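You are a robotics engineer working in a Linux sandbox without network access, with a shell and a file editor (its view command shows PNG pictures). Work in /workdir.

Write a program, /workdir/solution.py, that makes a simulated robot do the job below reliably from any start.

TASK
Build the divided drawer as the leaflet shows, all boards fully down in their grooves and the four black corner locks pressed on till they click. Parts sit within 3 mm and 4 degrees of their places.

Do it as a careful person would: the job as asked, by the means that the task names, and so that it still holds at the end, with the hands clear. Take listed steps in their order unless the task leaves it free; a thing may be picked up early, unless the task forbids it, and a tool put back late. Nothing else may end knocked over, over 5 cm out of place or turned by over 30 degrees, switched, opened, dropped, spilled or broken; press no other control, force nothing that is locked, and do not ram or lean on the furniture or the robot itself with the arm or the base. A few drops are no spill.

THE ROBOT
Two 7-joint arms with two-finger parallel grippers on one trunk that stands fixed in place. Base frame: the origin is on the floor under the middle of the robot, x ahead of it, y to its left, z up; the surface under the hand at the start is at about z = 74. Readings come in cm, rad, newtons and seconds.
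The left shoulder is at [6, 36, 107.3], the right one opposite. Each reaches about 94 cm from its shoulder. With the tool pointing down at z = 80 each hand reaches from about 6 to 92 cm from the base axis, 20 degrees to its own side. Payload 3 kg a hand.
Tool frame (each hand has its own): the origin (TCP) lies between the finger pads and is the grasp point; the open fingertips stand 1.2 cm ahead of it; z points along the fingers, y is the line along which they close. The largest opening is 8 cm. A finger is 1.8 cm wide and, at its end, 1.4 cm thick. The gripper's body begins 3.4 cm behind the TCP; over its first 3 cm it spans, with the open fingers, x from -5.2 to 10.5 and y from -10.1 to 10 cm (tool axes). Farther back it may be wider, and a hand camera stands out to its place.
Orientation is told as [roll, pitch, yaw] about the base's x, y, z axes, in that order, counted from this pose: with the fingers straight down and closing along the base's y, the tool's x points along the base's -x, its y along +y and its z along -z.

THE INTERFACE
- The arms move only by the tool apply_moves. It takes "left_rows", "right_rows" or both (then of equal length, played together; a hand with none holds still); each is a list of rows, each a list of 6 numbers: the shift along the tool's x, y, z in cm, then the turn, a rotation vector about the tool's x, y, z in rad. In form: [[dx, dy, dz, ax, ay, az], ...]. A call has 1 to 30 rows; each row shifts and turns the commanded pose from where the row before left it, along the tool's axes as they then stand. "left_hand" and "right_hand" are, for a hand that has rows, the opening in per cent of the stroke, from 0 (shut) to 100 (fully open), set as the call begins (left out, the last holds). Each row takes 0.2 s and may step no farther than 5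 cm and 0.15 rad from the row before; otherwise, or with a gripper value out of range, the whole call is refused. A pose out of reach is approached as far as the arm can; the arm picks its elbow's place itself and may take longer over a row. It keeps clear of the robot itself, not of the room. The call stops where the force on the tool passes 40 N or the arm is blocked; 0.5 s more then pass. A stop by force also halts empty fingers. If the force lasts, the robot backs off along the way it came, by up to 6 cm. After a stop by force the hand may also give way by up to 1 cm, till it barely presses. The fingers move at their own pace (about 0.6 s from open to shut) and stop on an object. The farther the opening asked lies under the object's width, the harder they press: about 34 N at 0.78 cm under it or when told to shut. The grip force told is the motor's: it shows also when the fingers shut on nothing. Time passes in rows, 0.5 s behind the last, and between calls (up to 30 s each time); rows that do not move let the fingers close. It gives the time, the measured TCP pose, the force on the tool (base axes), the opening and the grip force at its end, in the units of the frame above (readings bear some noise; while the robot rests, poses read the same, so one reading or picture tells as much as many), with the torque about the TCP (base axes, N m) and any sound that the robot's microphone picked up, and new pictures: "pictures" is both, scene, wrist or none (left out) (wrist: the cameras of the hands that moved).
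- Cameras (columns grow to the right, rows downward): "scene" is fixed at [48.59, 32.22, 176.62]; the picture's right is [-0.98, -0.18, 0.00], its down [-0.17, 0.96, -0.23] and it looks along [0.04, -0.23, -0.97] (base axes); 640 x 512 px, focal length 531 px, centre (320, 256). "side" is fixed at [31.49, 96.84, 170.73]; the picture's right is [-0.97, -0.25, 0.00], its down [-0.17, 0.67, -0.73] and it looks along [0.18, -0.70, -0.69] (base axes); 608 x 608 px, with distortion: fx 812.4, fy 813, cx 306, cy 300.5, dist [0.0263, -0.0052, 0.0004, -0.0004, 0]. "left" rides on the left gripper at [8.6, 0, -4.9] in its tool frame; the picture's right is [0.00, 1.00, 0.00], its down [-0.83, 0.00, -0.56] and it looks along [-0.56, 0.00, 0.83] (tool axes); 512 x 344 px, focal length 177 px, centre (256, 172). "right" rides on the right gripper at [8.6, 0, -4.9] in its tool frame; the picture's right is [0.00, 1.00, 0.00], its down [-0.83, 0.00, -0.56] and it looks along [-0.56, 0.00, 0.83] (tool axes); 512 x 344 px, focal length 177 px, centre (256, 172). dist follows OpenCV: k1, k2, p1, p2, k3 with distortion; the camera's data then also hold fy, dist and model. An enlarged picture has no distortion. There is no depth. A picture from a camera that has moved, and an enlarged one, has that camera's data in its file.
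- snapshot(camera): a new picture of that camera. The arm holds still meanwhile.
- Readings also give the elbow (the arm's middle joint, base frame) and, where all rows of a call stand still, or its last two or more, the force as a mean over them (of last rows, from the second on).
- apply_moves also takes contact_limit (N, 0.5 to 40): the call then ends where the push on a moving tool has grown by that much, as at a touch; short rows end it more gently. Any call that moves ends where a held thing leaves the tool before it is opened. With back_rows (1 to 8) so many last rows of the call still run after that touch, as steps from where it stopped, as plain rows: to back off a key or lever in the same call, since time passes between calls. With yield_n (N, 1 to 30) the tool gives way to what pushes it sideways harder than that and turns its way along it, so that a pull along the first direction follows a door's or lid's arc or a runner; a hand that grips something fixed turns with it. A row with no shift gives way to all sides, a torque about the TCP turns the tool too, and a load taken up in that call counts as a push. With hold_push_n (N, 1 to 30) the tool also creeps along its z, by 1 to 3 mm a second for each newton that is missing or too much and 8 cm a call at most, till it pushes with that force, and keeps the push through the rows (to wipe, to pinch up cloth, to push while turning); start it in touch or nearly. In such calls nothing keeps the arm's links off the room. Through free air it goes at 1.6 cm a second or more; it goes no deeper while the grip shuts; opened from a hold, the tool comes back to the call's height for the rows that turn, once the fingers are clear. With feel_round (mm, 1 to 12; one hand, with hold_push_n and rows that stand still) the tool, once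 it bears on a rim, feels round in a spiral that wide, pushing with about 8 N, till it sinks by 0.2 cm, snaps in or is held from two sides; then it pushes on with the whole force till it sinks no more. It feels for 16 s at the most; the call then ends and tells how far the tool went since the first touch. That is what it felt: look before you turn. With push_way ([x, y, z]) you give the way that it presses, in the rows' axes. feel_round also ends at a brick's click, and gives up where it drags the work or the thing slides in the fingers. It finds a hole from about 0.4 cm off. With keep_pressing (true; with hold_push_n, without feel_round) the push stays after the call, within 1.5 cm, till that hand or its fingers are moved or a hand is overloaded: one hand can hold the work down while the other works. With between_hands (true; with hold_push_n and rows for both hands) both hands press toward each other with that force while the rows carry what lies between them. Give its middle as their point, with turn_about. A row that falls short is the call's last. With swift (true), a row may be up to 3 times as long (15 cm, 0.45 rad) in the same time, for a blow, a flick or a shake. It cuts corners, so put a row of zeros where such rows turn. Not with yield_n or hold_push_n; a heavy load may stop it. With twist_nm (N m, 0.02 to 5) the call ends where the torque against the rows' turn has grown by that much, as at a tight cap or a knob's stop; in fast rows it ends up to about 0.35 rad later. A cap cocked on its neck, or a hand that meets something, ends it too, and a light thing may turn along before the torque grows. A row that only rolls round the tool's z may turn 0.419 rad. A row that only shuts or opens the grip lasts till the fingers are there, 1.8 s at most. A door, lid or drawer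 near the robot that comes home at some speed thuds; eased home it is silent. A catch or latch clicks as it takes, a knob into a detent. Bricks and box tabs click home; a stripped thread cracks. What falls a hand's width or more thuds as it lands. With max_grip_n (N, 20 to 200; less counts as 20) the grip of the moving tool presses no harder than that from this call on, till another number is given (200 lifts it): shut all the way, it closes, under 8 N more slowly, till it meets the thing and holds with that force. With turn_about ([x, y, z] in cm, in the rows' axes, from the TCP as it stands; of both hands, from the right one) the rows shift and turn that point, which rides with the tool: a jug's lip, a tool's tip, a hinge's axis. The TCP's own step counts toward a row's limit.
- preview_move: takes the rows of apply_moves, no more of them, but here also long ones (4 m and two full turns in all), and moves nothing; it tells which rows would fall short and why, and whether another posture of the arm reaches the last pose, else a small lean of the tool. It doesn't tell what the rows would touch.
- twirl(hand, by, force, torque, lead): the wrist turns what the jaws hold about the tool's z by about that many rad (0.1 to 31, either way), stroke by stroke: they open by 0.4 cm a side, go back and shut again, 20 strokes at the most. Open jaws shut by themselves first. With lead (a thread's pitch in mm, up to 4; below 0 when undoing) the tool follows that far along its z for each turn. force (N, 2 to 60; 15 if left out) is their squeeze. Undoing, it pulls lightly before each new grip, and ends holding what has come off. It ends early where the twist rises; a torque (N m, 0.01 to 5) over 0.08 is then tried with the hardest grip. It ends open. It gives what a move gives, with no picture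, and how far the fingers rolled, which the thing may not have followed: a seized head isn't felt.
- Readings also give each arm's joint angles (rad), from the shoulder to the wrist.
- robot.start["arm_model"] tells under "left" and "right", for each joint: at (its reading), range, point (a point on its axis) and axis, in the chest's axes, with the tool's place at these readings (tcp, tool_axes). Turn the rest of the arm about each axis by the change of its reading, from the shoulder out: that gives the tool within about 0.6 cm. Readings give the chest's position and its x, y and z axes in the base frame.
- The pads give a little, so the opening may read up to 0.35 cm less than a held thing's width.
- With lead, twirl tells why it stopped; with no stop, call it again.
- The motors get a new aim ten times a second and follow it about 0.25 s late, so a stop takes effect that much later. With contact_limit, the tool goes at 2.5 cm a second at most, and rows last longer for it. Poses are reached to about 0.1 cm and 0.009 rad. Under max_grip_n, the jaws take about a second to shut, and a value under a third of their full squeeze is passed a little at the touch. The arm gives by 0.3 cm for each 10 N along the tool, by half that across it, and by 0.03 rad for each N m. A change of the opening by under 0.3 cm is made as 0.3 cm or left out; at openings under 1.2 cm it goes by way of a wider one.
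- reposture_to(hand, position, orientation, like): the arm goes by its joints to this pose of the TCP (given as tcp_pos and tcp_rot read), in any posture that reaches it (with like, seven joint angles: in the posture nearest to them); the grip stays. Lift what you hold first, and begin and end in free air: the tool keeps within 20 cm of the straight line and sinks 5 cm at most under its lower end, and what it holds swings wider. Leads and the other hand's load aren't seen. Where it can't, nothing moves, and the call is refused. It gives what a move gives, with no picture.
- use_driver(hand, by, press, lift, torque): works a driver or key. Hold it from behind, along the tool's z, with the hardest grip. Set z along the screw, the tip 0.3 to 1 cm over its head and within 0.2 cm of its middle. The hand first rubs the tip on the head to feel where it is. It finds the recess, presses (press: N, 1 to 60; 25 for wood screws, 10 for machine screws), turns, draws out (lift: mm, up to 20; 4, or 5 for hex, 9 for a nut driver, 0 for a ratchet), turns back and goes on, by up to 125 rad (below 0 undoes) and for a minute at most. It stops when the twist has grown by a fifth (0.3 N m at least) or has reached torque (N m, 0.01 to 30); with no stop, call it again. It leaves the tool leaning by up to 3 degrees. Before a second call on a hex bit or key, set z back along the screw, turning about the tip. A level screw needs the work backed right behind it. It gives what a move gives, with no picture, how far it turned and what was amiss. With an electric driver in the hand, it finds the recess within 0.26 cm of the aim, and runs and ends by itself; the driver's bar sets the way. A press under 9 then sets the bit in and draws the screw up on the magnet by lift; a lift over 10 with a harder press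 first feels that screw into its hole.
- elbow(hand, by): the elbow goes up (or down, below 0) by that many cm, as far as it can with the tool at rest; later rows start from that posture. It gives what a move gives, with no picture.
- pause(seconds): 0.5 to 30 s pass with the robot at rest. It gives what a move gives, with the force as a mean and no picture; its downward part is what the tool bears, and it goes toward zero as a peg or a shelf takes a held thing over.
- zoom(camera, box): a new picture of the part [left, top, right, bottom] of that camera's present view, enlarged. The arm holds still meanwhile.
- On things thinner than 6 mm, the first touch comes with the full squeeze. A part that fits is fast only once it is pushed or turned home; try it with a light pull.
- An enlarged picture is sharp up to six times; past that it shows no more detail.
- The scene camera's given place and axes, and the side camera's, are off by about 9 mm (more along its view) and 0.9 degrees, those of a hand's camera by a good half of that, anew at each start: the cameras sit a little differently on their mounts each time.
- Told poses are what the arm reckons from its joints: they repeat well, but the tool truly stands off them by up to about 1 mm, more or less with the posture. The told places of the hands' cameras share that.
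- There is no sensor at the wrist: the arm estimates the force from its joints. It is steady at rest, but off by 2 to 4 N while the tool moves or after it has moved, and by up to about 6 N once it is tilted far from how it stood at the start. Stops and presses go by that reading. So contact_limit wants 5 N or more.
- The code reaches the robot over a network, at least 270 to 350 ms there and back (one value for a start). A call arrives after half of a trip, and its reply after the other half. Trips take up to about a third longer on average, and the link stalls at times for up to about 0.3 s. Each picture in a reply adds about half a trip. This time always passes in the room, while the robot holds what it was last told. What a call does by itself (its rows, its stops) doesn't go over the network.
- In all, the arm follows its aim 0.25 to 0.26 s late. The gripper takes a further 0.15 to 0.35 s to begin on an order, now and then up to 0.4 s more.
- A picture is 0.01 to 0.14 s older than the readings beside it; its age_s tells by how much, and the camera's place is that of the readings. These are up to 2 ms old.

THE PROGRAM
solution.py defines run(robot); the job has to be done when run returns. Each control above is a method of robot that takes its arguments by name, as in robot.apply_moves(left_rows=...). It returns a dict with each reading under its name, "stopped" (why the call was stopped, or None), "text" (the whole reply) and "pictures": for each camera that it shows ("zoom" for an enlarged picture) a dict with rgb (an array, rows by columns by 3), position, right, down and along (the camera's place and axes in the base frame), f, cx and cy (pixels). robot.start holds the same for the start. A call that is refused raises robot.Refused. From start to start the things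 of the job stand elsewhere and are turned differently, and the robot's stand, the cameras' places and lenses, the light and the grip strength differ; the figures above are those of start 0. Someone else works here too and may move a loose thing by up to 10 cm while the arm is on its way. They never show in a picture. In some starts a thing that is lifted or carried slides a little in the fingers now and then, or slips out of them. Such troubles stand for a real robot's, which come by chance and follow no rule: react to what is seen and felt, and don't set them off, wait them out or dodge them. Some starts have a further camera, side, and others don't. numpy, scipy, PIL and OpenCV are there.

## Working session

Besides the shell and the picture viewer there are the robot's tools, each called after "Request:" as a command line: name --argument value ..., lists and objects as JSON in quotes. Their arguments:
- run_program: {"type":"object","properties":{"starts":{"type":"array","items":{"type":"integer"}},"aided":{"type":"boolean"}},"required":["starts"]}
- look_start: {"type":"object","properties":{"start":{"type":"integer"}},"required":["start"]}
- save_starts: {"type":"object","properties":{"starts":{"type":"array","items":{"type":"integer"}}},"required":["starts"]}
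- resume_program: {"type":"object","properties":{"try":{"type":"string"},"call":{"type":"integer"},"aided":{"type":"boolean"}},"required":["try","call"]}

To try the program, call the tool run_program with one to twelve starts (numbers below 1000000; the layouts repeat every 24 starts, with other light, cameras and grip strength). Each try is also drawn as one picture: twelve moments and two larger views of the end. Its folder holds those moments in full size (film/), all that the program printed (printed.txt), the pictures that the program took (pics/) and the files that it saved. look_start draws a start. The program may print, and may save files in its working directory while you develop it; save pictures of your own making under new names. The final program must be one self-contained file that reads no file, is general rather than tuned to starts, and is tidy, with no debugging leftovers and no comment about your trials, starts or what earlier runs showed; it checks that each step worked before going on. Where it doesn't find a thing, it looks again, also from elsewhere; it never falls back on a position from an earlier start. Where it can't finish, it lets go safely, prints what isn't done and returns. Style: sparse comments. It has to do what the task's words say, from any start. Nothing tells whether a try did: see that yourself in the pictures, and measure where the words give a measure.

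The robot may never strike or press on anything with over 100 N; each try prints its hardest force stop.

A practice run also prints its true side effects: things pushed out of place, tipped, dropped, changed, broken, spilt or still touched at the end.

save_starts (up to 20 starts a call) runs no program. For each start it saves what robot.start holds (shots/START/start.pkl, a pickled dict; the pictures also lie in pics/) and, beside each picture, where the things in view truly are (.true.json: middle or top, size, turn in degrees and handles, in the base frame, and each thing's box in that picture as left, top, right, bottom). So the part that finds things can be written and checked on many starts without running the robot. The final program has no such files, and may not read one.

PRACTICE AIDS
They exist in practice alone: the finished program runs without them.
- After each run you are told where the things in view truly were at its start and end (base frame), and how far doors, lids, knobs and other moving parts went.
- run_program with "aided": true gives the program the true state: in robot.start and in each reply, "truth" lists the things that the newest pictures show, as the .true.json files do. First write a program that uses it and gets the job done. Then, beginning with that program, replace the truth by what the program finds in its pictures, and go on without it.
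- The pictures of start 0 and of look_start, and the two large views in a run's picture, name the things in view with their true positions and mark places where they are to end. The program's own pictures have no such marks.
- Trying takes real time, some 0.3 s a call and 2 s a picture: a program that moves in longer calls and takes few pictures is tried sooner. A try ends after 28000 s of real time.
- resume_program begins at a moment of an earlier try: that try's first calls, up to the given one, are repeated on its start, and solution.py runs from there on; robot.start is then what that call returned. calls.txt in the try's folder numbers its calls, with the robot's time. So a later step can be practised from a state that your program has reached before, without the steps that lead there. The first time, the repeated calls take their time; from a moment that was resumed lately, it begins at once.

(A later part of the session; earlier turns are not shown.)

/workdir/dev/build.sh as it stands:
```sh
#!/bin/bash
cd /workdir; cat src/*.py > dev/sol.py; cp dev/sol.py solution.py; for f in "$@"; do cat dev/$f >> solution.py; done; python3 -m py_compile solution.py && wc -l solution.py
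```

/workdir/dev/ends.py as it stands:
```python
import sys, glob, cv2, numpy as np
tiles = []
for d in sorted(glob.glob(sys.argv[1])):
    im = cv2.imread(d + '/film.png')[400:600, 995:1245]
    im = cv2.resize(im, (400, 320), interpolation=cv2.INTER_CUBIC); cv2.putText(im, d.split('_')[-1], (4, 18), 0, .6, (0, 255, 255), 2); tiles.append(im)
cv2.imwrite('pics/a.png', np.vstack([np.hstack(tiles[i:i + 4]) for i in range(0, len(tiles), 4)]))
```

Request:
run_program --starts '[308,309,310,311,312,313,314,315]'

```text
start 308: the program ran to its end; ended at 733 s after 318 calls; force stops 0; side effects: none; picture: runs/052_start308/film.png
truly, at the start (base frame, cm): drawer front middle [67.9, 30.0, 77.6], turned -180.0 degrees; drawer back middle [67.9, 24.4, 77.2], turned -180.0 degrees; long divider middle [67.9, 20.7, 76.8], turned 0.0 degrees; long divider middle [67.9, 17.3, 76.8], turned 0.0 degrees; long divider middle [67.1, -20.4, 76.8], turned 5.0 degrees; short divider middle [67.4, -23.9, 76.8], turned 5.0 degrees; short divider middle [67.7, -27.4, 76.8], turned 5.0 degrees; short divider middle [68.0, -30.9, 76.8], turned 5.0 degrees; corner lock middle [52.1, -30.2, 74.6], turned -161.0 degrees; corner lock middle [51.0, -3.0, 74.6], turned 2.0 degrees; corner lock middle [86.0, -35.2, 74.6], turned 104.0 degrees; corner lock middle [54.3, -35.8, 74.6], turned 116.0 degrees; narrow board holder middle [67.6, -25.7, 74.9], turned -85.0 degrees; drawer base middle [68.2, -1.4, 77.4], turned -90.0 degrees; wide board holder middle [67.9, 23.2, 74.9], turned -90.0 degrees; blue valve middle [78.0, -43.5, 76.7], turned -90.0 degrees
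truly, at the end (base frame, cm): drawer front middle [54.4, -1.5, 77.1], turned -90.0 degrees; drawer back middle [79.4, -1.5, 77.5], turned -90.0 degrees; long divider middle [67.6, -1.6, 77.1], turned -90.0 degrees; long divider middle [62.0, -1.6, 77.1], turned -90.0 degrees; long divider middle [73.2, -1.5, 77.1], turned -90.0 degrees; short divider middle [67.6, 5.1, 77.1], turned 0.0 degrees; short divider middle [67.6, -8.2, 77.1], turned 0.0 degrees; short divider middle [67.6, -1.5, 77.1], turned 0.0 degrees; corner lock middle [79.4, -15.5, 80.9], turned 54.0 degrees; corner lock middle [79.3, 12.5, 80.9], turned -101.0 degrees; corner lock middle [56.7, 12.2, 80.9], turned 162.0 degrees; corner lock middle [56.8, -15.4, 80.9], turned -119.0 degrees
truly, parts that move: jack crank turns from 0 (shut) to 5400 (open) degrees: -0 at the start, -0 to -0 on the way, -0 at the end

start 309: the program ran to its end; ended at 717 s after 323 calls; force stops 0; side effects: none; picture: runs/052_start309/film.png
truly, at the start (base frame, cm): drawer front middle [67.3, 31.0, 77.6], turned 179.0 degrees; drawer back middle [67.2, 25.4, 77.2], turned 179.0 degrees; long divider middle [67.1, 21.7, 76.8], turned -1.0 degrees; long divider middle [67.1, 18.3, 76.8], turned -1.0 degrees; long divider middle [63.3, -20.3, 76.8], turned 4.0 degrees; short divider middle [63.6, -23.8, 76.8], turned 4.0 degrees; short divider middle [63.8, -27.3, 76.8], turned 4.0 degrees; short divider middle [64.0, -30.8, 76.8], turned 4.0 degrees; corner lock middle [48.0, -25.7, 74.6], turned 168.0 degrees; corner lock middle [80.0, -32.5, 74.6], turned 147.0 degrees; corner lock middle [80.9, -24.8, 74.6], turned -136.0 degrees; corner lock middle [52.1, -37.3, 74.6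], turned -124.0 degrees; wide board holder middle [67.2, 24.2, 74.9], turned -91.0 degrees; narrow board holder middle [63.7, -25.6, 74.9], turned -86.0 degrees; drawer base middle [68.2, -1.4, 77.4], turned -90.0 degrees; blue valve middle [78.0, -43.5, 76.7], turned -90.0 degrees
truly, at the end (base frame, cm): drawer front middle [54.4, -1.4, 77.1], turned -90.0 degrees; drawer back middle [79.4, -1.5, 77.5], turned -90.0 degrees; long divider middle [67.5, -1.4, 77.1], turned 90.0 degrees; long divider middle [61.9, -1.5, 77.1], turned -90.0 degrees; long divider middle [73.1, -1.5, 77.1], turned -90.0 degrees; short divider middle [67.6, 5.2, 77.1], turned 0.0 degrees; short divider middle [67.6, -8.0, 77.1], turned 0.0 degrees; short divider middle [67.5, -1.4, 77.1], turned 0.0 degrees; corner lock middle [79.4, 12.6, 80.9], turned 41.0 degrees; corner lock middle [56.8, -15.2, 80.9], turned -153.0 degrees; corner lock middle [56.8, 12.4, 80.9], turned -174.0 degrees; corner lock middle [79.4, -15.4, 80.9], turned 105.0 degrees
truly, parts that move: jack crank turns from 0 (shut) to 5400 (open) degrees: -0 at the start, -0 to -0 on the way, -0 at the end

start 310: the program ran to its end; ended at 831 s after 361 calls; force stops 0; side effects: none; picture: runs/052_start310/film.png
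truly, at the start (base frame, cm): drawer front middle [71.5, 24.8, 77.6], turned 180.0 degrees; drawer back middle [71.5, 19.1, 77.2], turned 180.0 degrees; long divider middle [71.4, 15.4, 76.8], turned 0.0 degrees; long divider middle [71.4, 12.0, 76.8], turned 0.0 degrees; long divider middle [75.7, -25.5, 76.8], turned -6.0 degrees; short divider middle [75.3, -28.9, 76.8], turned -6.0 degrees; short divider middle [75.0, -32.4, 76.8], turned -6.0 degrees; short divider middle [74.7, -35.9, 76.8], turned -6.0 degrees; corner lock middle [56.9, -36.4, 74.6], turned -136.0 degrees; corner lock middle [54.3, -15.4, 74.6], turned 75.0 degrees; corner lock middle [75.8, -41.9, 74.6], turned -84.0 degrees; corner lock middle [92.1, -39.5, 74.6], turned 165.0 degrees; wide board holder middle [71.4, 17.9, 74.9], turned -90.0 degrees; drawer base middle [73.2, -6.4, 77.4], turned -90.0 degrees; drawer leaflet middle [98.9, 5.9, 87.3], turned -88.0 degrees; narrow board holder middle [75.2, -30.7, 74.9], turned -96.0 degrees
truly, at the end (base frame, cm): drawer front middle [59.4, -6.2, 77.1], turned -90.0 degrees; drawer back middle [84.3, -6.1, 77.5], turned -90.0 degrees; long divider middle [78.1, -6.1, 77.1], turned 90.0 degrees; long divider middle [72.5, -6.1, 77.1], turned -90.0 degrees; long divider middle [66.9, -6.1, 77.1], turned 90.0 degrees; short divider middle [72.4, 0.5, 77.1], turned 0.0 degrees; short divider middle [72.5, -12.7, 77.1], turned 0.0 degrees; short divider middle [72.5, -6.1, 77.1], turned 0.0 degrees; corner lock middle [84.3, -20.1, 80.9], turned -148.0 degrees; corner lock middle [84.3, 7.9, 80.9], turned 20.0 degrees; corner lock middle [61.7, -20.0, 80.9], turned 120.0 degrees; corner lock middle [61.7, 7.6, 80.9], turned 145.0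 degrees
truly, parts that move: jack crank turns from 0 (shut) to 5400 (open) degrees: -0 at the start, -0 to -0 on the way, -0 at the end

start 311: the program ran to its end; ended at 722 s after 306 calls; force stops 0; side effects: none; picture: runs/052_start311/film.png
truly, at the start (base frame, cm): drawer front middle [71.0, 30.7, 77.6], turned -180.0 degrees; drawer back middle [71.1, 25.1, 77.2], turned -180.0 degrees; long divider middle [71.1, 21.4, 76.8], turned 0.0 degrees; long divider middle [71.2, 18.0, 76.8], turned 0.0 degrees; long divider middle [66.5, -21.4, 76.8], turned 0.0 degrees; short divider middle [66.5, -24.9, 76.8], turned 0.0 degrees; short divider middle [66.5, -28.4, 76.8], turned 0.0 degrees; short divider middle [66.5, -31.9, 76.8], turned 0.0 degrees; corner lock middle [51.2, -6.1, 74.6], turned 108.0 degrees; corner lock middle [50.2, -30.8, 74.6], turned -165.0 degrees; corner lock middle [69.6, -36.9, 74.6], turned -54.0 degrees; corner lock middle [86.2, -17.1, 74.6], turned -50.0 degrees; narrow board holder middle [66.5, -26.7, 74.9], turned -90.0 degrees; wide board holder middle [71.1, 23.9, 74.9], turned -90.0 degrees; drawer base middle [68.2, -1.4, 77.4], turned -90.0 degrees; blue valve middle [78.0, -43.5, 76.7], turned -90.0 degrees
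truly, at the end (base frame, cm): drawer front middle [54.4, -1.3, 77.1], turned -90.0 degrees; drawer back middle [79.4, -1.3, 77.5], turned -90.0 degrees; long divider middle [67.6, -1.3, 77.1], turned -90.0 degrees; long divider middle [62.0, -1.3, 77.1], turned -90.0 degrees; long divider middle [73.3, -1.3, 77.1], turned -90.0 degrees; short divider middle [67.7, 5.3, 77.1], turned 0.0 degrees; short divider middle [67.7, -7.9, 77.1], turned 0.0 degrees; short divider middle [67.6, -1.3, 77.1], turned 0.0 degrees; corner lock middle [79.4, 12.7, 80.9], turned 8.0 degrees; corner lock middle [79.4, -15.3, 80.9], turned 51.0 degrees; corner lock middle [56.8, -15.1, 80.9], turned 48.0 degrees; corner lock middle [56.8, 12.5, 80.9], turned -16.0 degrees
truly, parts that move: jack crank turns from 0 (shut) to 5400 (open) degrees: -0 at the start, -0 to -0 on the way, -0 at the end

start 312: the program ran to its end; ended at 722 s after 318 calls; force stops 0; side effects: none; picture: runs/052_start312/film.png
truly, at the start (base frame, cm): drawer front middle [51.5, 36.1, 77.6], turned 180.0 degrees; drawer back middle [51.5, 30.4, 77.2], turned 180.0 degrees; long divider middle [51.5, 26.7, 76.8], turned 0.0 degrees; long divider middle [51.5, 23.3, 76.8], turned 0.0 degrees; long divider middle [51.3, -15.5, 76.8], turned 6.0 degrees; short divider middle [51.7, -19.0, 76.8], turned 6.0 degrees; short divider middle [52.0, -22.4, 76.8], turned 6.0 degrees; short divider middle [52.4, -25.9, 76.8], turned 6.0 degrees; corner lock middle [35.9, -21.5, 74.6], turned 112.0 degrees; corner lock middle [69.2, -13.0, 74.6], turned 16.0 degrees; corner lock middle [60.4, -32.3, 74.6], turned -37.0 degrees; corner lock middle [71.3, -28.8, 74.6], turned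 -132.0 degrees; narrow board holder middle [51.9, -20.7, 74.9], turned -84.0 degrees; wide board holder middle [51.5, 29.2, 74.9], turned -90.0 degrees; blue valve middle [63.0, -38.5, 76.7], turned -90.0 degrees; drawer base middle [53.3, 3.6, 77.4], turned -90.0 degrees
truly, at the end (base frame, cm): drawer front middle [39.3, 3.4, 77.1], turned -90.0 degrees; drawer back middle [64.2, 3.6, 77.5], turned -90.0 degrees; long divider middle [52.4, 3.5, 77.1], turned -89.0 degrees; long divider middle [46.8, 3.4, 77.1], turned -89.0 degrees; long divider middle [58.0, 3.5, 77.1], turned 91.0 degrees; short divider middle [52.3, 10.1, 77.1], turned 0.0 degrees; short divider middle [52.4, -3.2, 77.1], turned 0.0 degrees; short divider middle [52.4, 3.4, 77.1], turned 0.0 degrees; corner lock middle [64.4, -10.4, 80.9], turned 113.0 degrees; corner lock middle [41.8, -10.4, 80.9], turned 173.0 degrees; corner lock middle [41.5, 17.2, 80.9], turned -18.0 degrees; corner lock middle [64.1, 17.6, 80.9], turned -25.0 degrees

start 313: the program ran to its end; ended at 762 s after 352 calls; force stops 0; side effects: none; picture: runs/052_start313/film.png
truly, at the start (base frame, cm): drawer front middle [65.6, 36.4, 77.6], turned -180.0 degrees; drawer back middle [65.6, 30.8, 77.2], turned -180.0 degrees; long divider middle [65.6, 27.1, 76.8], turned 0.0 degrees; long divider middle [65.6, 23.7, 76.8], turned 0.0 degrees; long divider middle [61.8, -15.5, 76.8], turned -4.0 degrees; short divider middle [61.6, -19.0, 76.8], turned -4.0 degrees; short divider middle [61.4, -22.4, 76.8], turned -4.0 degrees; short divider middle [61.2, -25.9, 76.8], turned -4.0 degrees; corner lock middle [44.5, -23.5, 74.6], turned -20.0 degrees; corner lock middle [74.0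, -31.8, 74.6], turned 89.0 degrees; corner lock middle [80.9, -17.5, 74.6], turned -122.0 degrees; corner lock middle [84.9, -11.0, 74.6], turned 97.0 degrees; wide board holder middle [65.6, 29.6, 74.9], turned -90.0 degrees; narrow board holder middle [61.5, -20.7, 74.9], turned -94.0 degrees; blue valve middle [73.0, -38.5, 76.7], turned -90.0 degrees; drawer base middle [63.3, 3.6, 77.4], turned -90.0 degrees
truly, at the end (base frame, cm): drawer front middle [49.2, 3.2, 77.1], turned -90.0 degrees; drawer back middle [74.1, 3.2, 77.5], turned -90.0 degrees; long divider middle [62.3, 3.2, 77.1], turned -90.0 degrees; long divider middle [56.7, 3.2, 77.1], turned -90.0 degrees; long divider middle [67.9, 3.2, 77.1], turned -90.0 degrees; short divider middle [62.3, -3.4, 77.1], turned 0.0 degrees; short divider middle [62.3, 3.2, 77.1], turned 0.0 degrees; short divider middle [62.3, 9.8, 77.1], turned 0.0 degrees; corner lock middle [74.1, -10.8, 80.9], turned -146.0 degrees; corner lock middle [74.1, 17.2, 80.9], turned -134.0 degrees; corner lock middle [51.5, 17.0, 80.9], turned -156.0 degrees; corner lock middle [51.5, -10.6, 80.9], turned 71.0 degrees

start 314: the program ran to its end; ended at 641 s after 292 calls; force stops 0; side effects: none; picture: runs/052_start314/film.png
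truly, at the start (base frame, cm): drawer front middle [52.5, 34.7, 77.6], turned -179.0 degrees; drawer back middle [52.5, 29.1, 77.2], turned -179.0 degrees; long divider middle [52.6, 25.4, 76.8], turned 1.0 degrees; long divider middle [52.6, 22.0, 76.8], turned 1.0 degrees; long divider middle [51.5, -15.8, 76.8], turned -2.0 degrees; short divider middle [51.4, -19.3, 76.8], turned -2.0 degrees; short divider middle [51.3, -22.8, 76.8], turned -2.0 degrees; short divider middle [51.2, -26.3, 76.8], turned -2.0 degrees; corner lock middle [34.7, -20.8, 74.6], turned -47.0 degrees; corner lock middle [73.1, -22.0, 74.6], turned 87.0 degrees; corner lock middle [71.3, -27.7, 74.6], turned -36.0 degrees; corner lock middle [67.9, -20.9, 74.6], turned -29.0 degrees; wide board holder middle [52.5, 27.9, 74.9], turned -89.0 degrees; drawer base middle [53.3, 3.6, 77.4], turned -90.0 degrees; narrow board holder middle [51.3, -21.1, 74.9], turned -92.0 degrees; blue valve middle [63.0, -38.5, 76.7], turned -90.0 degrees
truly, at the end (base frame, cm): drawer front middle [39.4, 3.5, 77.1], turned -90.0 degrees; drawer back middle [64.4, 3.4, 77.5], turned -90.0 degrees; long divider middle [52.5, 3.5, 77.1], turned 90.0 degrees; long divider middle [46.9, 3.5, 77.1], turned -90.0 degrees; long divider middle [58.1, 3.4, 77.1], turned 90.0 degrees; short divider middle [52.6, 10.1, 77.1], turned 0.0 degrees; short divider middle [52.5, -3.1, 77.1], turned 0.0 degrees; short divider middle [52.5, 3.4, 77.1], turned 0.0 degrees; corner lock middle [64.3, -10.6, 80.9], turned -53.0 degrees; corner lock middle [41.7, -10.3, 80.9], turned -123.0 degrees; corner lock middle [41.8, 17.3, 80.9], turned 0.0 degrees; corner lock middle [64.4, 17.4, 80.9], turned -179.0 degrees
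truly, parts that move: jack crank turns from 0 (shut) to 5400 (open) degrees: -0 at the start, -0 to -0 on the way, -0 at the end

start 315: the program ran to its end; ended at 664 s after 294 calls; force stops 0; side effects: none; picture: runs/052_start315/film.png
truly, at the start (base frame, cm): drawer front middle [44.0, -0.3, 77.6], turned -180.0 degrees; drawer back middle [44.0, -5.9, 77.2], turned -180.0 degrees; long divider middle [44.0, -9.6, 76.8], turned 0.0 degrees; long divider middle [44.0, -13.0, 76.8], turned 0.0 degrees; long divider middle [46.5, -51.4, 76.8], turned 0.0 degrees; short divider middle [46.5, -54.9, 76.8], turned 0.0 degrees; short divider middle [46.5, -58.4, 76.8], turned 0.0 degrees; short divider middle [46.5, -61.9, 76.8], turned 0.0 degrees; corner lock middle [28.4, -52.4, 74.6], turned 29.0 degrees; corner lock middle [36.7, -68.0, 74.6], turned -113.0 degrees; corner lock middle [29.4, -37.1, 74.6], turned -32.0 degrees; corner lock middle [68.6, -56.6, 74.6], turned 15.0 degrees; wide board holder middle [44.0, -7.1, 74.9], turned -90.0 degrees; narrow board holder middle [46.5, -56.7, 74.9], turned -90.0 degrees; drawer base middle [48.2, -31.4, 77.4], turned -90.0 degrees; drawer leaflet middle [75.3, -25.9, 87.3], turned -85.0 degrees
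truly, at the end (base frame, cm): drawer front middle [34.6, -31.3, 77.1], turned -90.0 degrees; drawer back middle [59.6, -31.5, 77.5], turned -90.0 degrees; long divider middle [47.7, -31.4, 77.1], turned 90.0 degrees; long divider middle [42.1, -31.4, 77.1], turned 90.0 degrees; long divider middle [53.4, -31.4, 77.1], turned 90.0 degrees; short divider middle [47.7, -24.8, 77.1], turned 0.0 degrees; short divider middle [47.7, -38.0, 77.1], turned 0.0 degrees; short divider middle [47.7, -31.4, 77.1], turned 0.0 degrees; corner lock middle [59.5, -45.4, 80.9], turned 29.0 degrees; corner lock middle [36.9, -45.1, 80.9], turned 151.0 degrees; corner lock middle [37.0, -17.5, 80.9], turned 53.0 degrees; corner lock middle [59.6, -17.4, 80.9], turned 86.0 degrees
truly, parts that move: jack crank turns from 0 (shut) to 5400 (open) degrees: -0 at the start, -0 to -0 on the way, -0 at the end
```

```bash
cd /workdir; cat runs/052_*/printed.txt; python3 dev/ends.py 'runs/052_*'
```

```text
(no output)
```

View /workdir/pics/a.png

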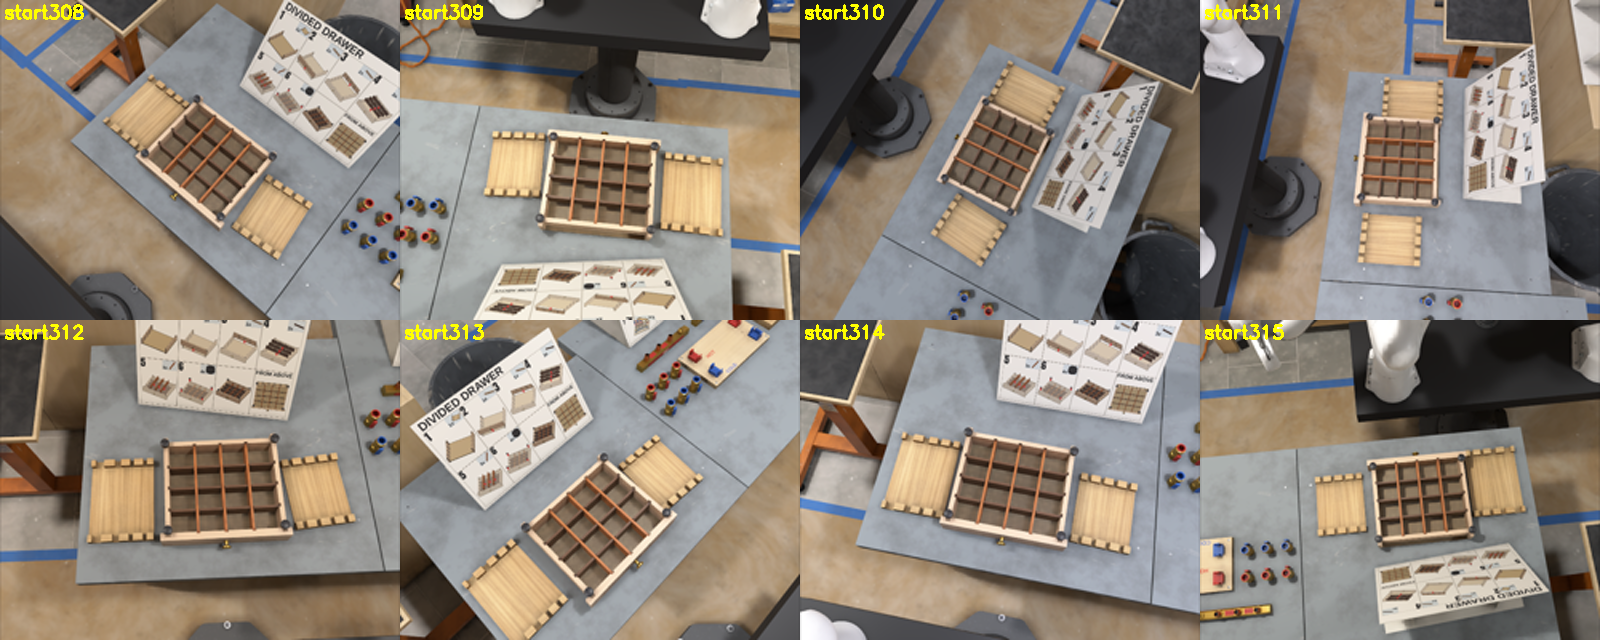

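Request:
run_program --starts '[316,317,318,319,320,321,322,323]'

```text
start 316: the program ran to its end; ended at 686 s after 308 calls; force stops 0; side effects: none; picture: runs/053_start316/film.png
truly, at the start (base frame, cm): drawer front middle [48.1, -9.9, 77.6], turned -179.0 degrees; drawer back middle [48.2, -15.5, 77.2], turned -179.0 degrees; long divider middle [48.3, -19.2, 76.8], turned 1.0 degrees; long divider middle [48.4, -22.6, 76.8], turned 1.0 degrees; long divider middle [47.1, -61.2, 76.8], turned -4.0 degrees; short divider middle [46.9, -64.7, 76.8], turned -4.0 degrees; short divider middle [46.7, -68.2, 76.8], turned -4.0 degrees; short divider middle [46.5, -71.7, 76.8], turned -4.0 degrees; corner lock middle [31.5, -73.5, 74.6], turned -13.0 degrees; corner lock middle [64.2, -65.7, 74.6], turned 115.0 degrees; corner lock middle [30.7, -43.9, 74.6], turned 0.0 degrees; corner lock middle [65.2, -49.1, 74.6], turned -162.0 degrees; drawer base middle [48.3, -41.4, 77.4], turned -90.0 degrees; wide board holder middle [48.2, -16.7, 74.9], turned -89.0 degrees; narrow board holder middle [46.8, -66.4, 74.9], turned -94.0 degrees
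truly, at the end (base frame, cm): drawer front middle [34.6, -41.2, 77.1], turned -90.0 degrees; drawer back middle [59.7, -41.3, 77.5], turned -90.0 degrees; long divider middle [47.8, -41.2, 77.1], turned 90.0 degrees; long divider middle [42.2, -41.2, 77.1], turned 90.0 degrees; long divider middle [53.4, -41.3, 77.1], turned 90.0 degrees; short divider middle [47.8, -34.6, 77.1], turned 0.0 degrees; short divider middle [47.7, -47.9, 77.1], turned 0.0 degrees; short divider middle [47.8, -41.3, 77.1], turned 0.0 degrees; corner lock middle [37.0, -55.0, 80.9], turned -98.0 degrees; corner lock middle [59.6, -55.3, 80.9], turned 137.0 degrees; corner lock middle [59.7, -27.3, 80.9], turned 113.0 degrees; corner lock middle [37.1, -27.4, 80.9], turned -85.0 degrees

start 317: the program ran to its end; ended at 802 s after 363 calls; force stops 0; side effects: none; picture: runs/053_start317/film.png
truly, at the start (base frame, cm): drawer front middle [54.7, 25.6, 77.6], turned -180.0 degrees; drawer back middle [54.7, 20.0, 77.2], turned -180.0 degrees; long divider middle [54.8, 16.3, 76.8], turned 0.0 degrees; long divider middle [54.8, 12.9, 76.8], turned 0.0 degrees; long divider middle [49.5, -25.0, 76.8], turned -1.0 degrees; short divider middle [49.5, -28.5, 76.8], turned -1.0 degrees; short divider middle [49.4, -32.0, 76.8], turned -1.0 degrees; short divider middle [49.4, -35.5, 76.8], turned -1.0 degrees; corner lock middle [35.1, -8.7, 74.6], turned 48.0 degrees; corner lock middle [69.4, -28.2, 74.6], turned 87.0 degrees; corner lock middle [34.6, -38.2, 74.6], turned 61.0 degrees; corner lock middle [37.2, -17.1, 74.6], turned -139.0 degrees; narrow board holder middle [49.4, -30.3, 74.9], turned -91.0 degrees; wide board holder middle [54.8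, 18.8, 74.9], turned -90.0 degrees; blue valve middle [63.0, -48.5, 76.7], turned -90.0 degrees; blue valve middle [63.0, -54.5, 76.7], turned -90.0 degrees
truly, at the end (base frame, cm): drawer front middle [39.5, -6.4, 77.1], turned -91.0 degrees; drawer back middle [64.5, -6.6, 77.5], turned -91.0 degrees; long divider middle [52.6, -6.4, 77.1], turned 89.0 degrees; long divider middle [47.0, -6.4, 77.1], turned -91.0 degrees; long divider middle [58.2, -6.5, 77.1], turned -91.0 degrees; short divider middle [52.7, 0.2, 77.1], turned 0.0 degrees; short divider middle [52.6, -13.0, 77.1], turned 0.0 degrees; short divider middle [52.6, -6.5, 77.1], turned -1.0 degrees; corner lock middle [41.7, -20.2, 80.9], turned 54.0 degrees; corner lock middle [64.6, 7.4, 80.9], turned 162.0 degrees; corner lock middle [64.3, -20.6, 80.9], turned 20.0 degrees; corner lock middle [42.0, 7.4, 80.9], turned 143.0 degrees

start 318: the program ran to its end; ended at 692 s after 308 calls; force stops 2, the hardest at 40 N; side effects: none; picture: runs/053_start318/film.png
truly, at the start (base frame, cm): drawer front middle [49.3, 0.7, 77.6], turned -177.0 degrees; drawer back middle [49.6, -4.9, 77.2], turned -177.0 degrees; long divider middle [49.8, -8.6, 76.8], turned 3.0 degrees; long divider middle [50.0, -12.0, 76.8], turned 3.0 degrees; long divider middle [47.4, -51.0, 76.8], turned -2.0 degrees; short divider middle [47.3, -54.5, 76.8], turned -2.0 degrees; short divider middle [47.2, -58.0, 76.8], turned -2.0 degrees; short divider middle [47.1, -61.5, 76.8], turned -2.0 degrees; corner lock middle [30.2, -40.3, 74.6], turned -29.0 degrees; corner lock middle [35.4, -67.2, 74.6], turned -49.0 degrees; corner lock middle [31.9, -55.6, 74.6], turned -50.0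 degrees; corner lock middle [63.6, -65.6, 74.6], turned -161.0 degrees; wide board holder middle [49.7, -6.1, 74.9], turned -87.0 degrees; narrow board holder middle [47.2, -56.2, 74.9], turned -92.0 degrees; drawer base middle [48.3, -31.4, 77.4], turned -90.0 degrees
truly, at the end (base frame, cm): drawer front middle [34.4, -31.4, 77.1], turned -90.0 degrees; drawer back middle [59.5, -31.1, 77.5], turned -90.0 degrees; long divider middle [47.7, -31.2, 77.1], turned 91.0 degrees; long divider middle [42.1, -31.2, 77.1], turned 91.0 degrees; long divider middle [53.3, -31.2, 77.1], turned 91.0 degrees; short divider middle [47.6, -24.6, 77.1], turned 1.0 degrees; short divider middle [47.7, -37.8, 77.1], turned 1.0 degrees; short divider middle [47.7, -31.2, 77.1], turned 1.0 degrees; corner lock middle [36.8, -17.5, 80.9], turned 84.0 degrees; corner lock middle [37.0, -45.1, 80.9], turned -134.0 degrees; corner lock middle [59.6, -45.1, 80.9], turned -54.0 degrees; corner lock middle [59.4, -17.1, 80.9], turned -111.0 degrees
truly, parts that move: jack crank turns from 0 (shut) to 5400 (open) degrees: -0 at the start, -0 to -0 on the way, -0 at the end

start 319: the program ran to its end; ended at 828 s after 366 calls; force stops 0; side effects: none; picture: runs/053_start319/film.png
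truly, at the start (base frame, cm): drawer front middle [50.6, 29.8, 77.6], turned 180.0 degrees; drawer back middle [50.6, 24.2, 77.2], turned 180.0 degrees; long divider middle [50.5, 20.5, 76.8], turned 0.0 degrees; long divider middle [50.5, 17.1, 76.8], turned 0.0 degrees; long divider middle [46.5, -21.4, 76.8], turned 0.0 degrees; short divider middle [46.5, -24.9, 76.8], turned 0.0 degrees; short divider middle [46.5, -28.4, 76.8], turned 0.0 degrees; short divider middle [46.5, -31.9, 76.8], turned 0.0 degrees; corner lock middle [31.9, -31.5, 74.6], turned -46.0 degrees; corner lock middle [31.2, -25.9, 74.6], turned 135.0 degrees; corner lock middle [31.7, -36.4, 74.6], turned -82.0 degrees; corner lock middle [64.5, -30.0, 74.6], turned -155.0 degrees; wide board holder middle [50.5, 23.0, 74.9], turned -90.0 degrees; narrow board holder middle [46.5, -26.7, 74.9], turned -90.0 degrees; drawer base middle [48.2, -1.4, 77.4], turned -90.0 degrees; blue valve middle [58.0, -43.5, 76.7], turned -90.0 degrees
truly, at the end (base frame, cm): drawer front middle [34.5, -1.8, 77.1], turned -90.0 degrees; drawer back middle [59.4, -1.5, 77.5], turned -90.0 degrees; long divider middle [47.6, -1.6, 77.1], turned -90.0 degrees; long divider middle [42.0, -1.7, 77.1], turned -90.0 degrees; long divider middle [53.2, -1.6, 77.1], turned -90.0 degrees; short divider middle [47.6, 5.0, 77.1], turned 1.0 degrees; short divider middle [47.6, -8.2, 77.1], turned 0.0 degrees; short divider middle [47.5, -1.6, 77.1], turned 1.0 degrees; corner lock middle [59.3, 12.4, 80.9], turned 28.0 degrees; corner lock middle [36.7, 12.1, 80.9], turned 111.0 degrees; corner lock middle [59.5, -15.6, 80.9], turned -76.0 degrees; corner lock middle [36.9, -15.5, 80.9], turned -167.0 degrees
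truly, parts that move: jack crank turns from 0 (shut) to 5400 (open) degrees: -0 at the start, -0 to -0 on the way, -0 at the end

start 320: the program ran to its end; ended at 912 s after 382 calls; force stops 0; side effects: none; picture: runs/053_start320/film.png
truly, at the start (base frame, cm): drawer front middle [35.7, 29.9, 77.6], turned -136.0 degrees; drawer back middle [39.7, 25.8, 77.2], turned -136.0 degrees; long divider middle [42.2, 23.2, 76.8], turned 44.0 degrees; long divider middle [44.6, 20.8, 76.8], turned 44.0 degrees; long divider middle [70.8, -9.2, 76.8], turned 45.0 degrees; short divider middle [73.3, -11.6, 76.8], turned 45.0 degrees; short divider middle [75.8, -14.1, 76.8], turned 45.0 degrees; short divider middle [78.3, -16.5, 76.8], turned 45.0 degrees; corner lock middle [65.4, -25.8, 74.6], turned 127.0 degrees; corner lock middle [88.8, -4.9, 74.6], turned 93.0 degrees; corner lock middle [56.4, -14.9, 74.6], turned 82.0 degrees; corner lock middle [91.2, -12.1, 74.6], turned 12.0 degrees; wide board holder middle [40.5, 25.0, 74.9], turned -46.0 degrees; drawer base middle [59.9, 8.4, 77.4], turned -45.0 degrees; drawer leaflet middle [88.5, 24.8, 87.3], turned -40.0 degrees; narrow board holder middle [74.6, -12.8, 74.9], turned -45.0 degrees
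truly, at the end (base frame, cm): drawer front middle [50.1, -1.4, 77.1], turned -45.0 degrees; drawer back middle [67.8, 16.1, 77.5], turned -45.0 degrees; long divider middle [59.5, 7.8, 77.1], turned 135.0 degrees; long divider middle [55.5, 3.9, 77.1], turned -45.0 degrees; long divider middle [63.5, 11.8, 77.1], turned 135.0 degrees; short divider middle [54.9, 12.5, 77.1], turned 45.0 degrees; short divider middle [64.1, 3.2, 77.1], turned 45.0 degrees; short divider middle [59.4, 7.8, 77.1], turned 45.0 degrees; corner lock middle [57.9, 26.1, 80.9], turned 29.0 degrees; corner lock middle [42.0, 10.0, 80.9], turned 26.0 degrees; corner lock middle [77.6, 6.2, 80.9], turned -112.0 degrees; corner lock middle [61.4, -9.6, 80.9], turned 121.0 degrees; jack crank middle [20.4, 69.9, 72.5], turned to -0.0 degrees (shut 0.0, open 5400.0); jack table middle [30.4, 79.9, 75.0], slid to -0.0 (shut 0.0, open 30.0)
truly, parts that move: jack crank turns from 0 (shut) to 5400 (open) degrees: -0 at the start, -0 to -0 on the way, -0 at the end; jack table slides from 0 (shut) to 300 (open) mm: -0 at the start, -0 to -0 on the way, -0 at the end
The short divider slipped out of the right hand.
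The short divider slipped out of the right hand.

start 321: the program ran to its end; ended at 601 s after 277 calls; force stops 0; side effects: none; picture: runs/053_start321/film.png
truly, at the start (base frame, cm): drawer front middle [50.0, 0.0, 77.6], turned -180.0 degrees; drawer back middle [50.0, -5.6, 77.2], turned -180.0 degrees; long divider middle [50.0, -9.3, 76.8], turned 0.0 degrees; long divider middle [50.0, -12.7, 76.8], turned 0.0 degrees; long divider middle [47.2, -50.4, 76.8], turned -5.0 degrees; short divider middle [46.8, -53.9, 76.8], turned -5.0 degrees; short divider middle [46.5, -57.4, 76.8], turned -5.0 degrees; short divider middle [46.2, -60.9, 76.8], turned -5.0 degrees; corner lock middle [30.5, -57.8, 74.6], turned -129.0 degrees; corner lock middle [40.3, -66.8, 74.6], turned -87.0 degrees; corner lock middle [65.7, -47.3, 74.6], turned 14.0 degrees; corner lock middle [54.1, -67.0, 74.6], turned 105.0 degrees; wide board holder middle [50.0, -6.8, 74.9], turned -90.0 degrees; drawer base middle [48.3, -31.4, 77.4], turned -90.0 degrees; narrow board holder middle [46.7, -55.6, 74.9], turned -95.0 degrees; drawer leaflet middle [81.1, -31.5, 87.3], turned -97.0 degrees
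truly, at the end (base frame, cm): drawer front middle [34.5, -31.2, 77.1], turned -90.0 degrees; drawer back middle [59.4, -31.1, 77.5], turned -90.0 degrees; long divider middle [53.2, -31.1, 77.1], turned 90.0 degrees; long divider middle [47.6, -31.1, 77.1], turned 90.0 degrees; long divider middle [42.0, -31.1, 77.1], turned 90.0 degrees; short divider middle [47.6, -24.5, 77.1], turned 0.0 degrees; short divider middle [47.7, -37.7, 77.1], turned 0.0 degrees; short divider middle [47.6, -31.1, 77.1], turned 0.0 degrees; corner lock middle [36.9, -45.0, 80.9], turned 147.0 degrees; corner lock middle [59.5, -45.1, 80.9], turned -86.0 degrees; corner lock middle [36.7, -17.4, 80.9], turned 74.0 degrees; corner lock middle [59.3, -17.1, 80.9], turned 135.0 degrees
truly, parts that move: jack crank turns from 0 (shut) to 5400 (open) degrees: -0 at the start, -0 to -0 on the way, -0 at the end

start 322: the program ran to its end; ended at 749 s after 334 calls; force stops 0; side effects: none; picture: runs/053_start322/film.png
truly, at the start (base frame, cm): drawer front middle [53.9, 30.2, 77.6], turned -178.0 degrees; drawer back middle [54.1, 24.6, 77.2], turned -178.0 degrees; long divider middle [54.3, 20.9, 76.8], turned 2.0 degrees; long divider middle [54.4, 17.5, 76.8], turned 2.0 degrees; long divider middle [54.0, -24.1, 76.8], turned -2.0 degrees; short divider middle [53.9, -27.6, 76.8], turned -2.0 degrees; short divider middle [53.8, -31.1, 76.8], turned -2.0 degrees; short divider middle [53.6, -34.6, 76.8], turned -2.0 degrees; corner lock middle [41.0, -20.1, 74.6], turned -139.0 degrees; corner lock middle [37.7, -31.9, 74.6], turned -121.0 degrees; corner lock middle [73.6, -35.6, 74.6], turned 41.0 degrees; corner lock middle [67.0, -19.2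, 74.6], turned -87.0 degrees; wide board holder middle [54.2, 23.4, 74.9], turned -88.0 degrees; drawer base middle [58.2, -1.4, 77.4], turned -90.0 degrees; narrow board holder middle [53.8, -29.4, 74.9], turned -92.0 degrees; drawer leaflet middle [92.7, 4.4, 87.3], turned -90.0 degrees
truly, at the end (base frame, cm): drawer front middle [44.5, -1.5, 77.1], turned -90.0 degrees; drawer back middle [69.4, -1.5, 77.5], turned -90.0 degrees; long divider middle [57.6, -1.5, 77.1], turned 90.0 degrees; long divider middle [52.0, -1.5, 77.1], turned -90.0 degrees; long divider middle [63.2, -1.5, 77.1], turned -90.0 degrees; short divider middle [57.7, -8.1, 77.1], turned 0.0 degrees; short divider middle [57.7, -1.5, 77.1], turned 0.0 degrees; short divider middle [57.6, 5.1, 77.1], turned 0.0 degrees; corner lock middle [69.4, 12.5, 80.9], turned -8.0 degrees; corner lock middle [46.8, -15.3, 80.9], turned -13.0 degrees; corner lock middle [69.4, -15.5, 80.9], turned 9.0 degrees; corner lock middle [46.8, 12.3, 80.9], turned -178.0 degrees
truly, parts that move: jack crank turns from 0 (shut) to 5400 (open) degrees: -0 at the start, -0 to -0 on the way, -0 at the end

start 323: the program ran to its end; ended at 769 s after 340 calls; force stops 0; side effects: none; picture: runs/053_start323/film.png
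truly, at the start (base frame, cm): drawer front middle [36.6, 36.4, 77.6], turned -134.0 degrees; drawer back middle [40.7, 32.5, 77.2], turned -134.0 degrees; long divider middle [43.4, 30.0, 76.8], turned 46.0 degrees; long divider middle [45.8, 27.6, 76.8], turned 46.0 degrees; long divider middle [71.4, -0.5, 76.8], turned 49.0 degrees; short divider middle [74.0, -2.7, 76.8], turned 49.0 degrees; short divider middle [76.7, -5.0, 76.8], turned 49.0 degrees; short divider middle [79.3, -7.3, 76.8], turned 49.0 degrees; corner lock middle [64.0, -15.5, 74.6], turned -151.0 degrees; corner lock middle [87.1, 18.8, 74.6], turned -2.0 degrees; corner lock middle [84.8, -9.8, 74.6], turned -45.0 degrees; corner lock middle [71.4, -24.4, 74.6], turned 140.0 degrees; wide board holder middle [41.6, 31.7, 74.9], turned -44.0 degrees; narrow board holder middle [75.4, -3.9, 74.9], turned -41.0 degrees; drawer leaflet middle [75.4, 44.0, 87.3], turned -58.0 degrees; drawer base middle [59.9, 15.5, 77.4], turned -45.0 degrees
truly, at the end (base frame, cm): drawer front middle [49.9, 5.4, 77.1], turned -46.0 degrees; drawer back middle [67.7, 22.8, 77.5], turned -46.0 degrees; long divider middle [59.2, 14.5, 77.1], turned 134.0 degrees; long divider middle [55.2, 10.6, 77.1], turned -46.0 degrees; long divider middle [63.2, 18.4, 77.1], turned 134.0 degrees; short divider middle [63.8, 9.8, 77.1], turned 44.0 degrees; short divider middle [59.2, 14.5, 77.1], turned 44.0 degrees; short divider middle [54.6, 19.3, 77.1], turned 44.0 degrees; corner lock middle [77.4, 12.7, 80.9], turned 112.0 degrees; corner lock middle [61.1, -2.9, 80.9], turned -3.0 degrees; corner lock middle [41.8, 16.8, 80.9], turned -98.0 degrees; corner lock middle [57.8, 32.8, 80.9], turned -101.0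 degrees; jack crank middle [20.4, 77.0, 72.5], turned to -0.0 degrees (shut 0.0, open 5400.0)
truly, parts that move: jack crank turns from 0 (shut) to 5400 (open) degrees: -0 at the start, -0 to -0 on the way, -0 at the end
```

```bash
cd /workdir; head -3 runs/053_start318/calls.txt | cut -c1-300; grep -n -iE "force|stop" runs/053_start318/calls.txt | grep -v contact | cut -c1-260 | head; python3 dev/ends.py 'runs/053_*'
```

```text
1 1.9 s apply_moves
2 3.8 s apply_moves
3 9.7 s apply_moves
```

View /workdir/pics/a.png

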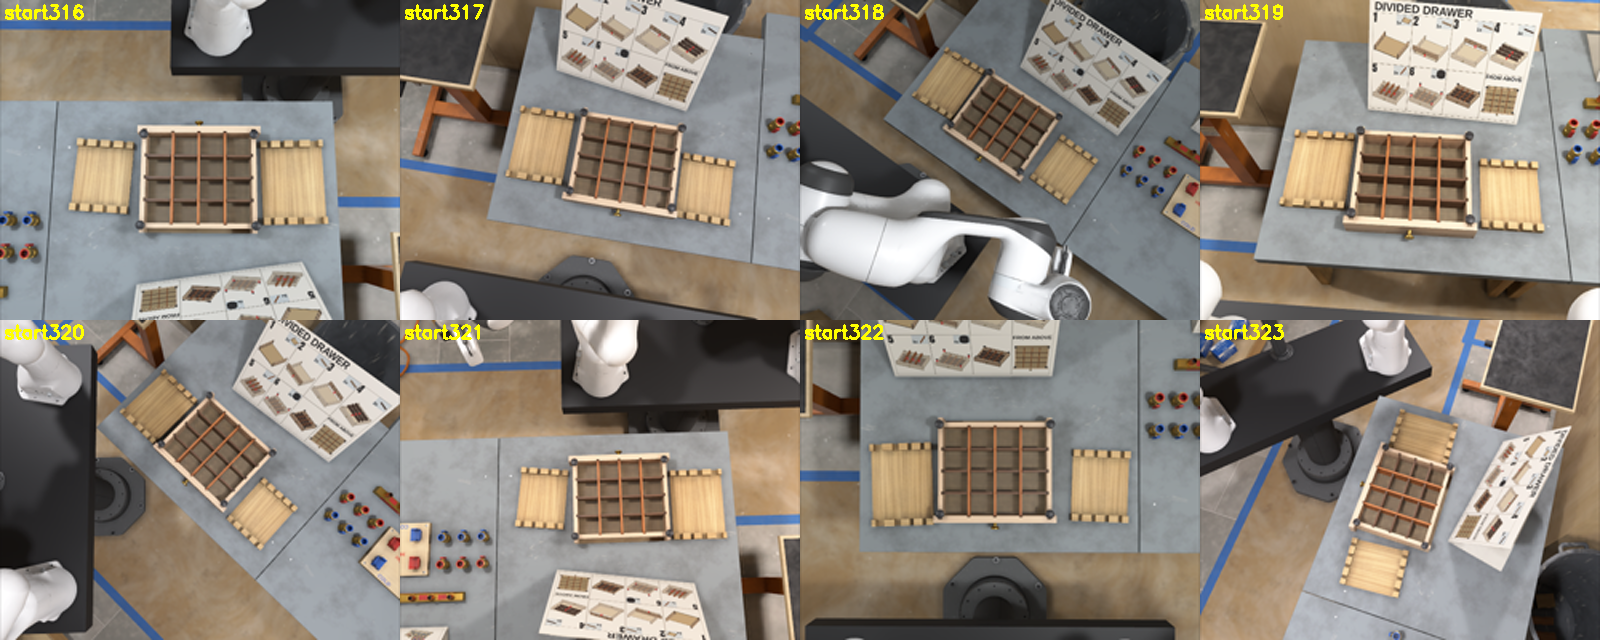

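View /workdir/runs/053_start318/film.png

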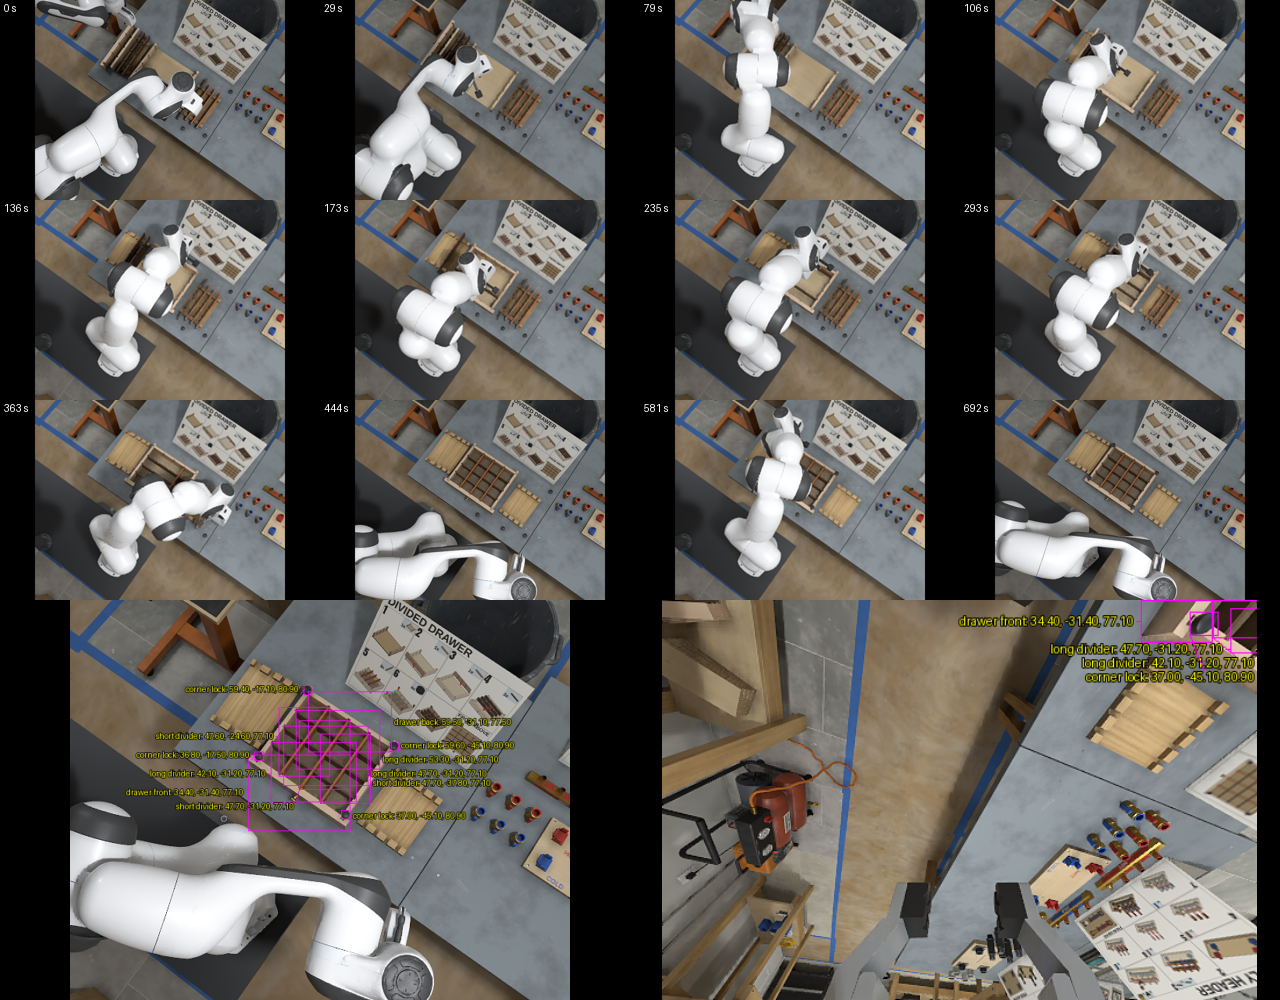

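```bash
cd /workdir; tail -22 runs/053_start318/calls.txt | tr '\n' ';'; ls runs/053_start318 runs/053_start318/pics | head -20; dev/build.sh hook.py
```

```text
287 647.6 s apply_moves;288 652.5 s apply_moves;289 652.9 s snapshot;290 653.4 s zoom;291 655.4 s apply_moves;292 656.8 s apply_moves;293 659.2 s apply_moves;294 660.8 s apply_moves;295 662.5 s apply_moves;296 664.2 s apply_moves;297 665.7 s apply_moves;298 667.7 s apply_moves;299 670.4 s apply_moves;300 670.9 s snapshot;301 673.1 s apply_moves;302 675.6 s apply_moves;303 677.0 s apply_moves;304 680.3 s apply_moves;305 682.1 s apply_moves;306 684.4 s apply_moves;307 684.7 s snapshot;308 692.1 s apply_moves;runs/053_start318:
calls.txt
film
film.png
pics
printed.txt
solution.py

runs/053_start318/pics:
000_left.json
000_left.png
000_right.json
000_right.png
000_scene.json
000_scene.png
000_side.json
000_side.png
006_scene.json
006_scene.png
012_right.json
2649 solution.py
```

Request:
run_program --starts '[318]' --aided true

```text
start 318: the program ran to its end; ended at 859 s after 363 calls; force stops 0; side effects: none; picture: runs/054_start318/film.png
truly, at the start (base frame, cm): drawer front middle [49.3, 0.7, 77.6], turned -177.0 degrees; drawer back middle [49.6, -4.9, 77.2], turned -177.0 degrees; long divider middle [49.8, -8.6, 76.8], turned 3.0 degrees; long divider middle [50.0, -12.0, 76.8], turned 3.0 degrees; long divider middle [47.4, -51.0, 76.8], turned -2.0 degrees; short divider middle [47.3, -54.5, 76.8], turned -2.0 degrees; short divider middle [47.2, -58.0, 76.8], turned -2.0 degrees; short divider middle [47.1, -61.5, 76.8], turned -2.0 degrees; corner lock middle [30.2, -40.3, 74.6], turned -29.0 degrees; corner lock middle [35.4, -67.2, 74.6], turned -49.0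 degrees; corner lock middle [31.9, -55.6, 74.6], turned -50.0 degrees; corner lock middle [63.6, -65.6, 74.6], turned -161.0 degrees; wide board holder middle [49.7, -6.1, 74.9], turned -87.0 degrees; narrow board holder middle [47.2, -56.2, 74.9], turned -92.0 degrees; drawer base middle [48.3, -31.4, 77.4], turned -90.0 degrees
truly, at the end (base frame, cm): drawer front middle [34.7, -31.3, 77.1], turned -90.0 degrees; drawer back middle [59.8, -31.3, 77.5], turned -90.0 degrees; long divider middle [48.0, -31.3, 77.1], turned 90.0 degrees; long divider middle [42.4, -31.3, 77.1], turned 90.0 degrees; long divider middle [53.6, -31.3, 77.1], turned 90.0 degrees; short divider middle [47.9, -24.7, 77.1], turned 0.0 degrees; short divider middle [48.0, -37.8, 77.1], turned 0.0 degrees; short divider middle [48.0, -31.2, 77.1], turned 0.0 degrees; corner lock middle [37.2, -17.5, 80.9], turned 60.0 degrees; corner lock middle [37.2, -45.1, 80.9], turned -131.0 degrees; corner lock middle [59.8, -45.2, 80.9], turned -52.0 degrees; corner lock middle [59.8, -17.2, 80.9], turned -110.0 degrees
truly, parts that move: jack crank turns from 0 (shut) to 5400 (open) degrees: -0 at the start, -0 to -0 on the way, -0 at the end
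The long divider slipped out of the right hand.
```

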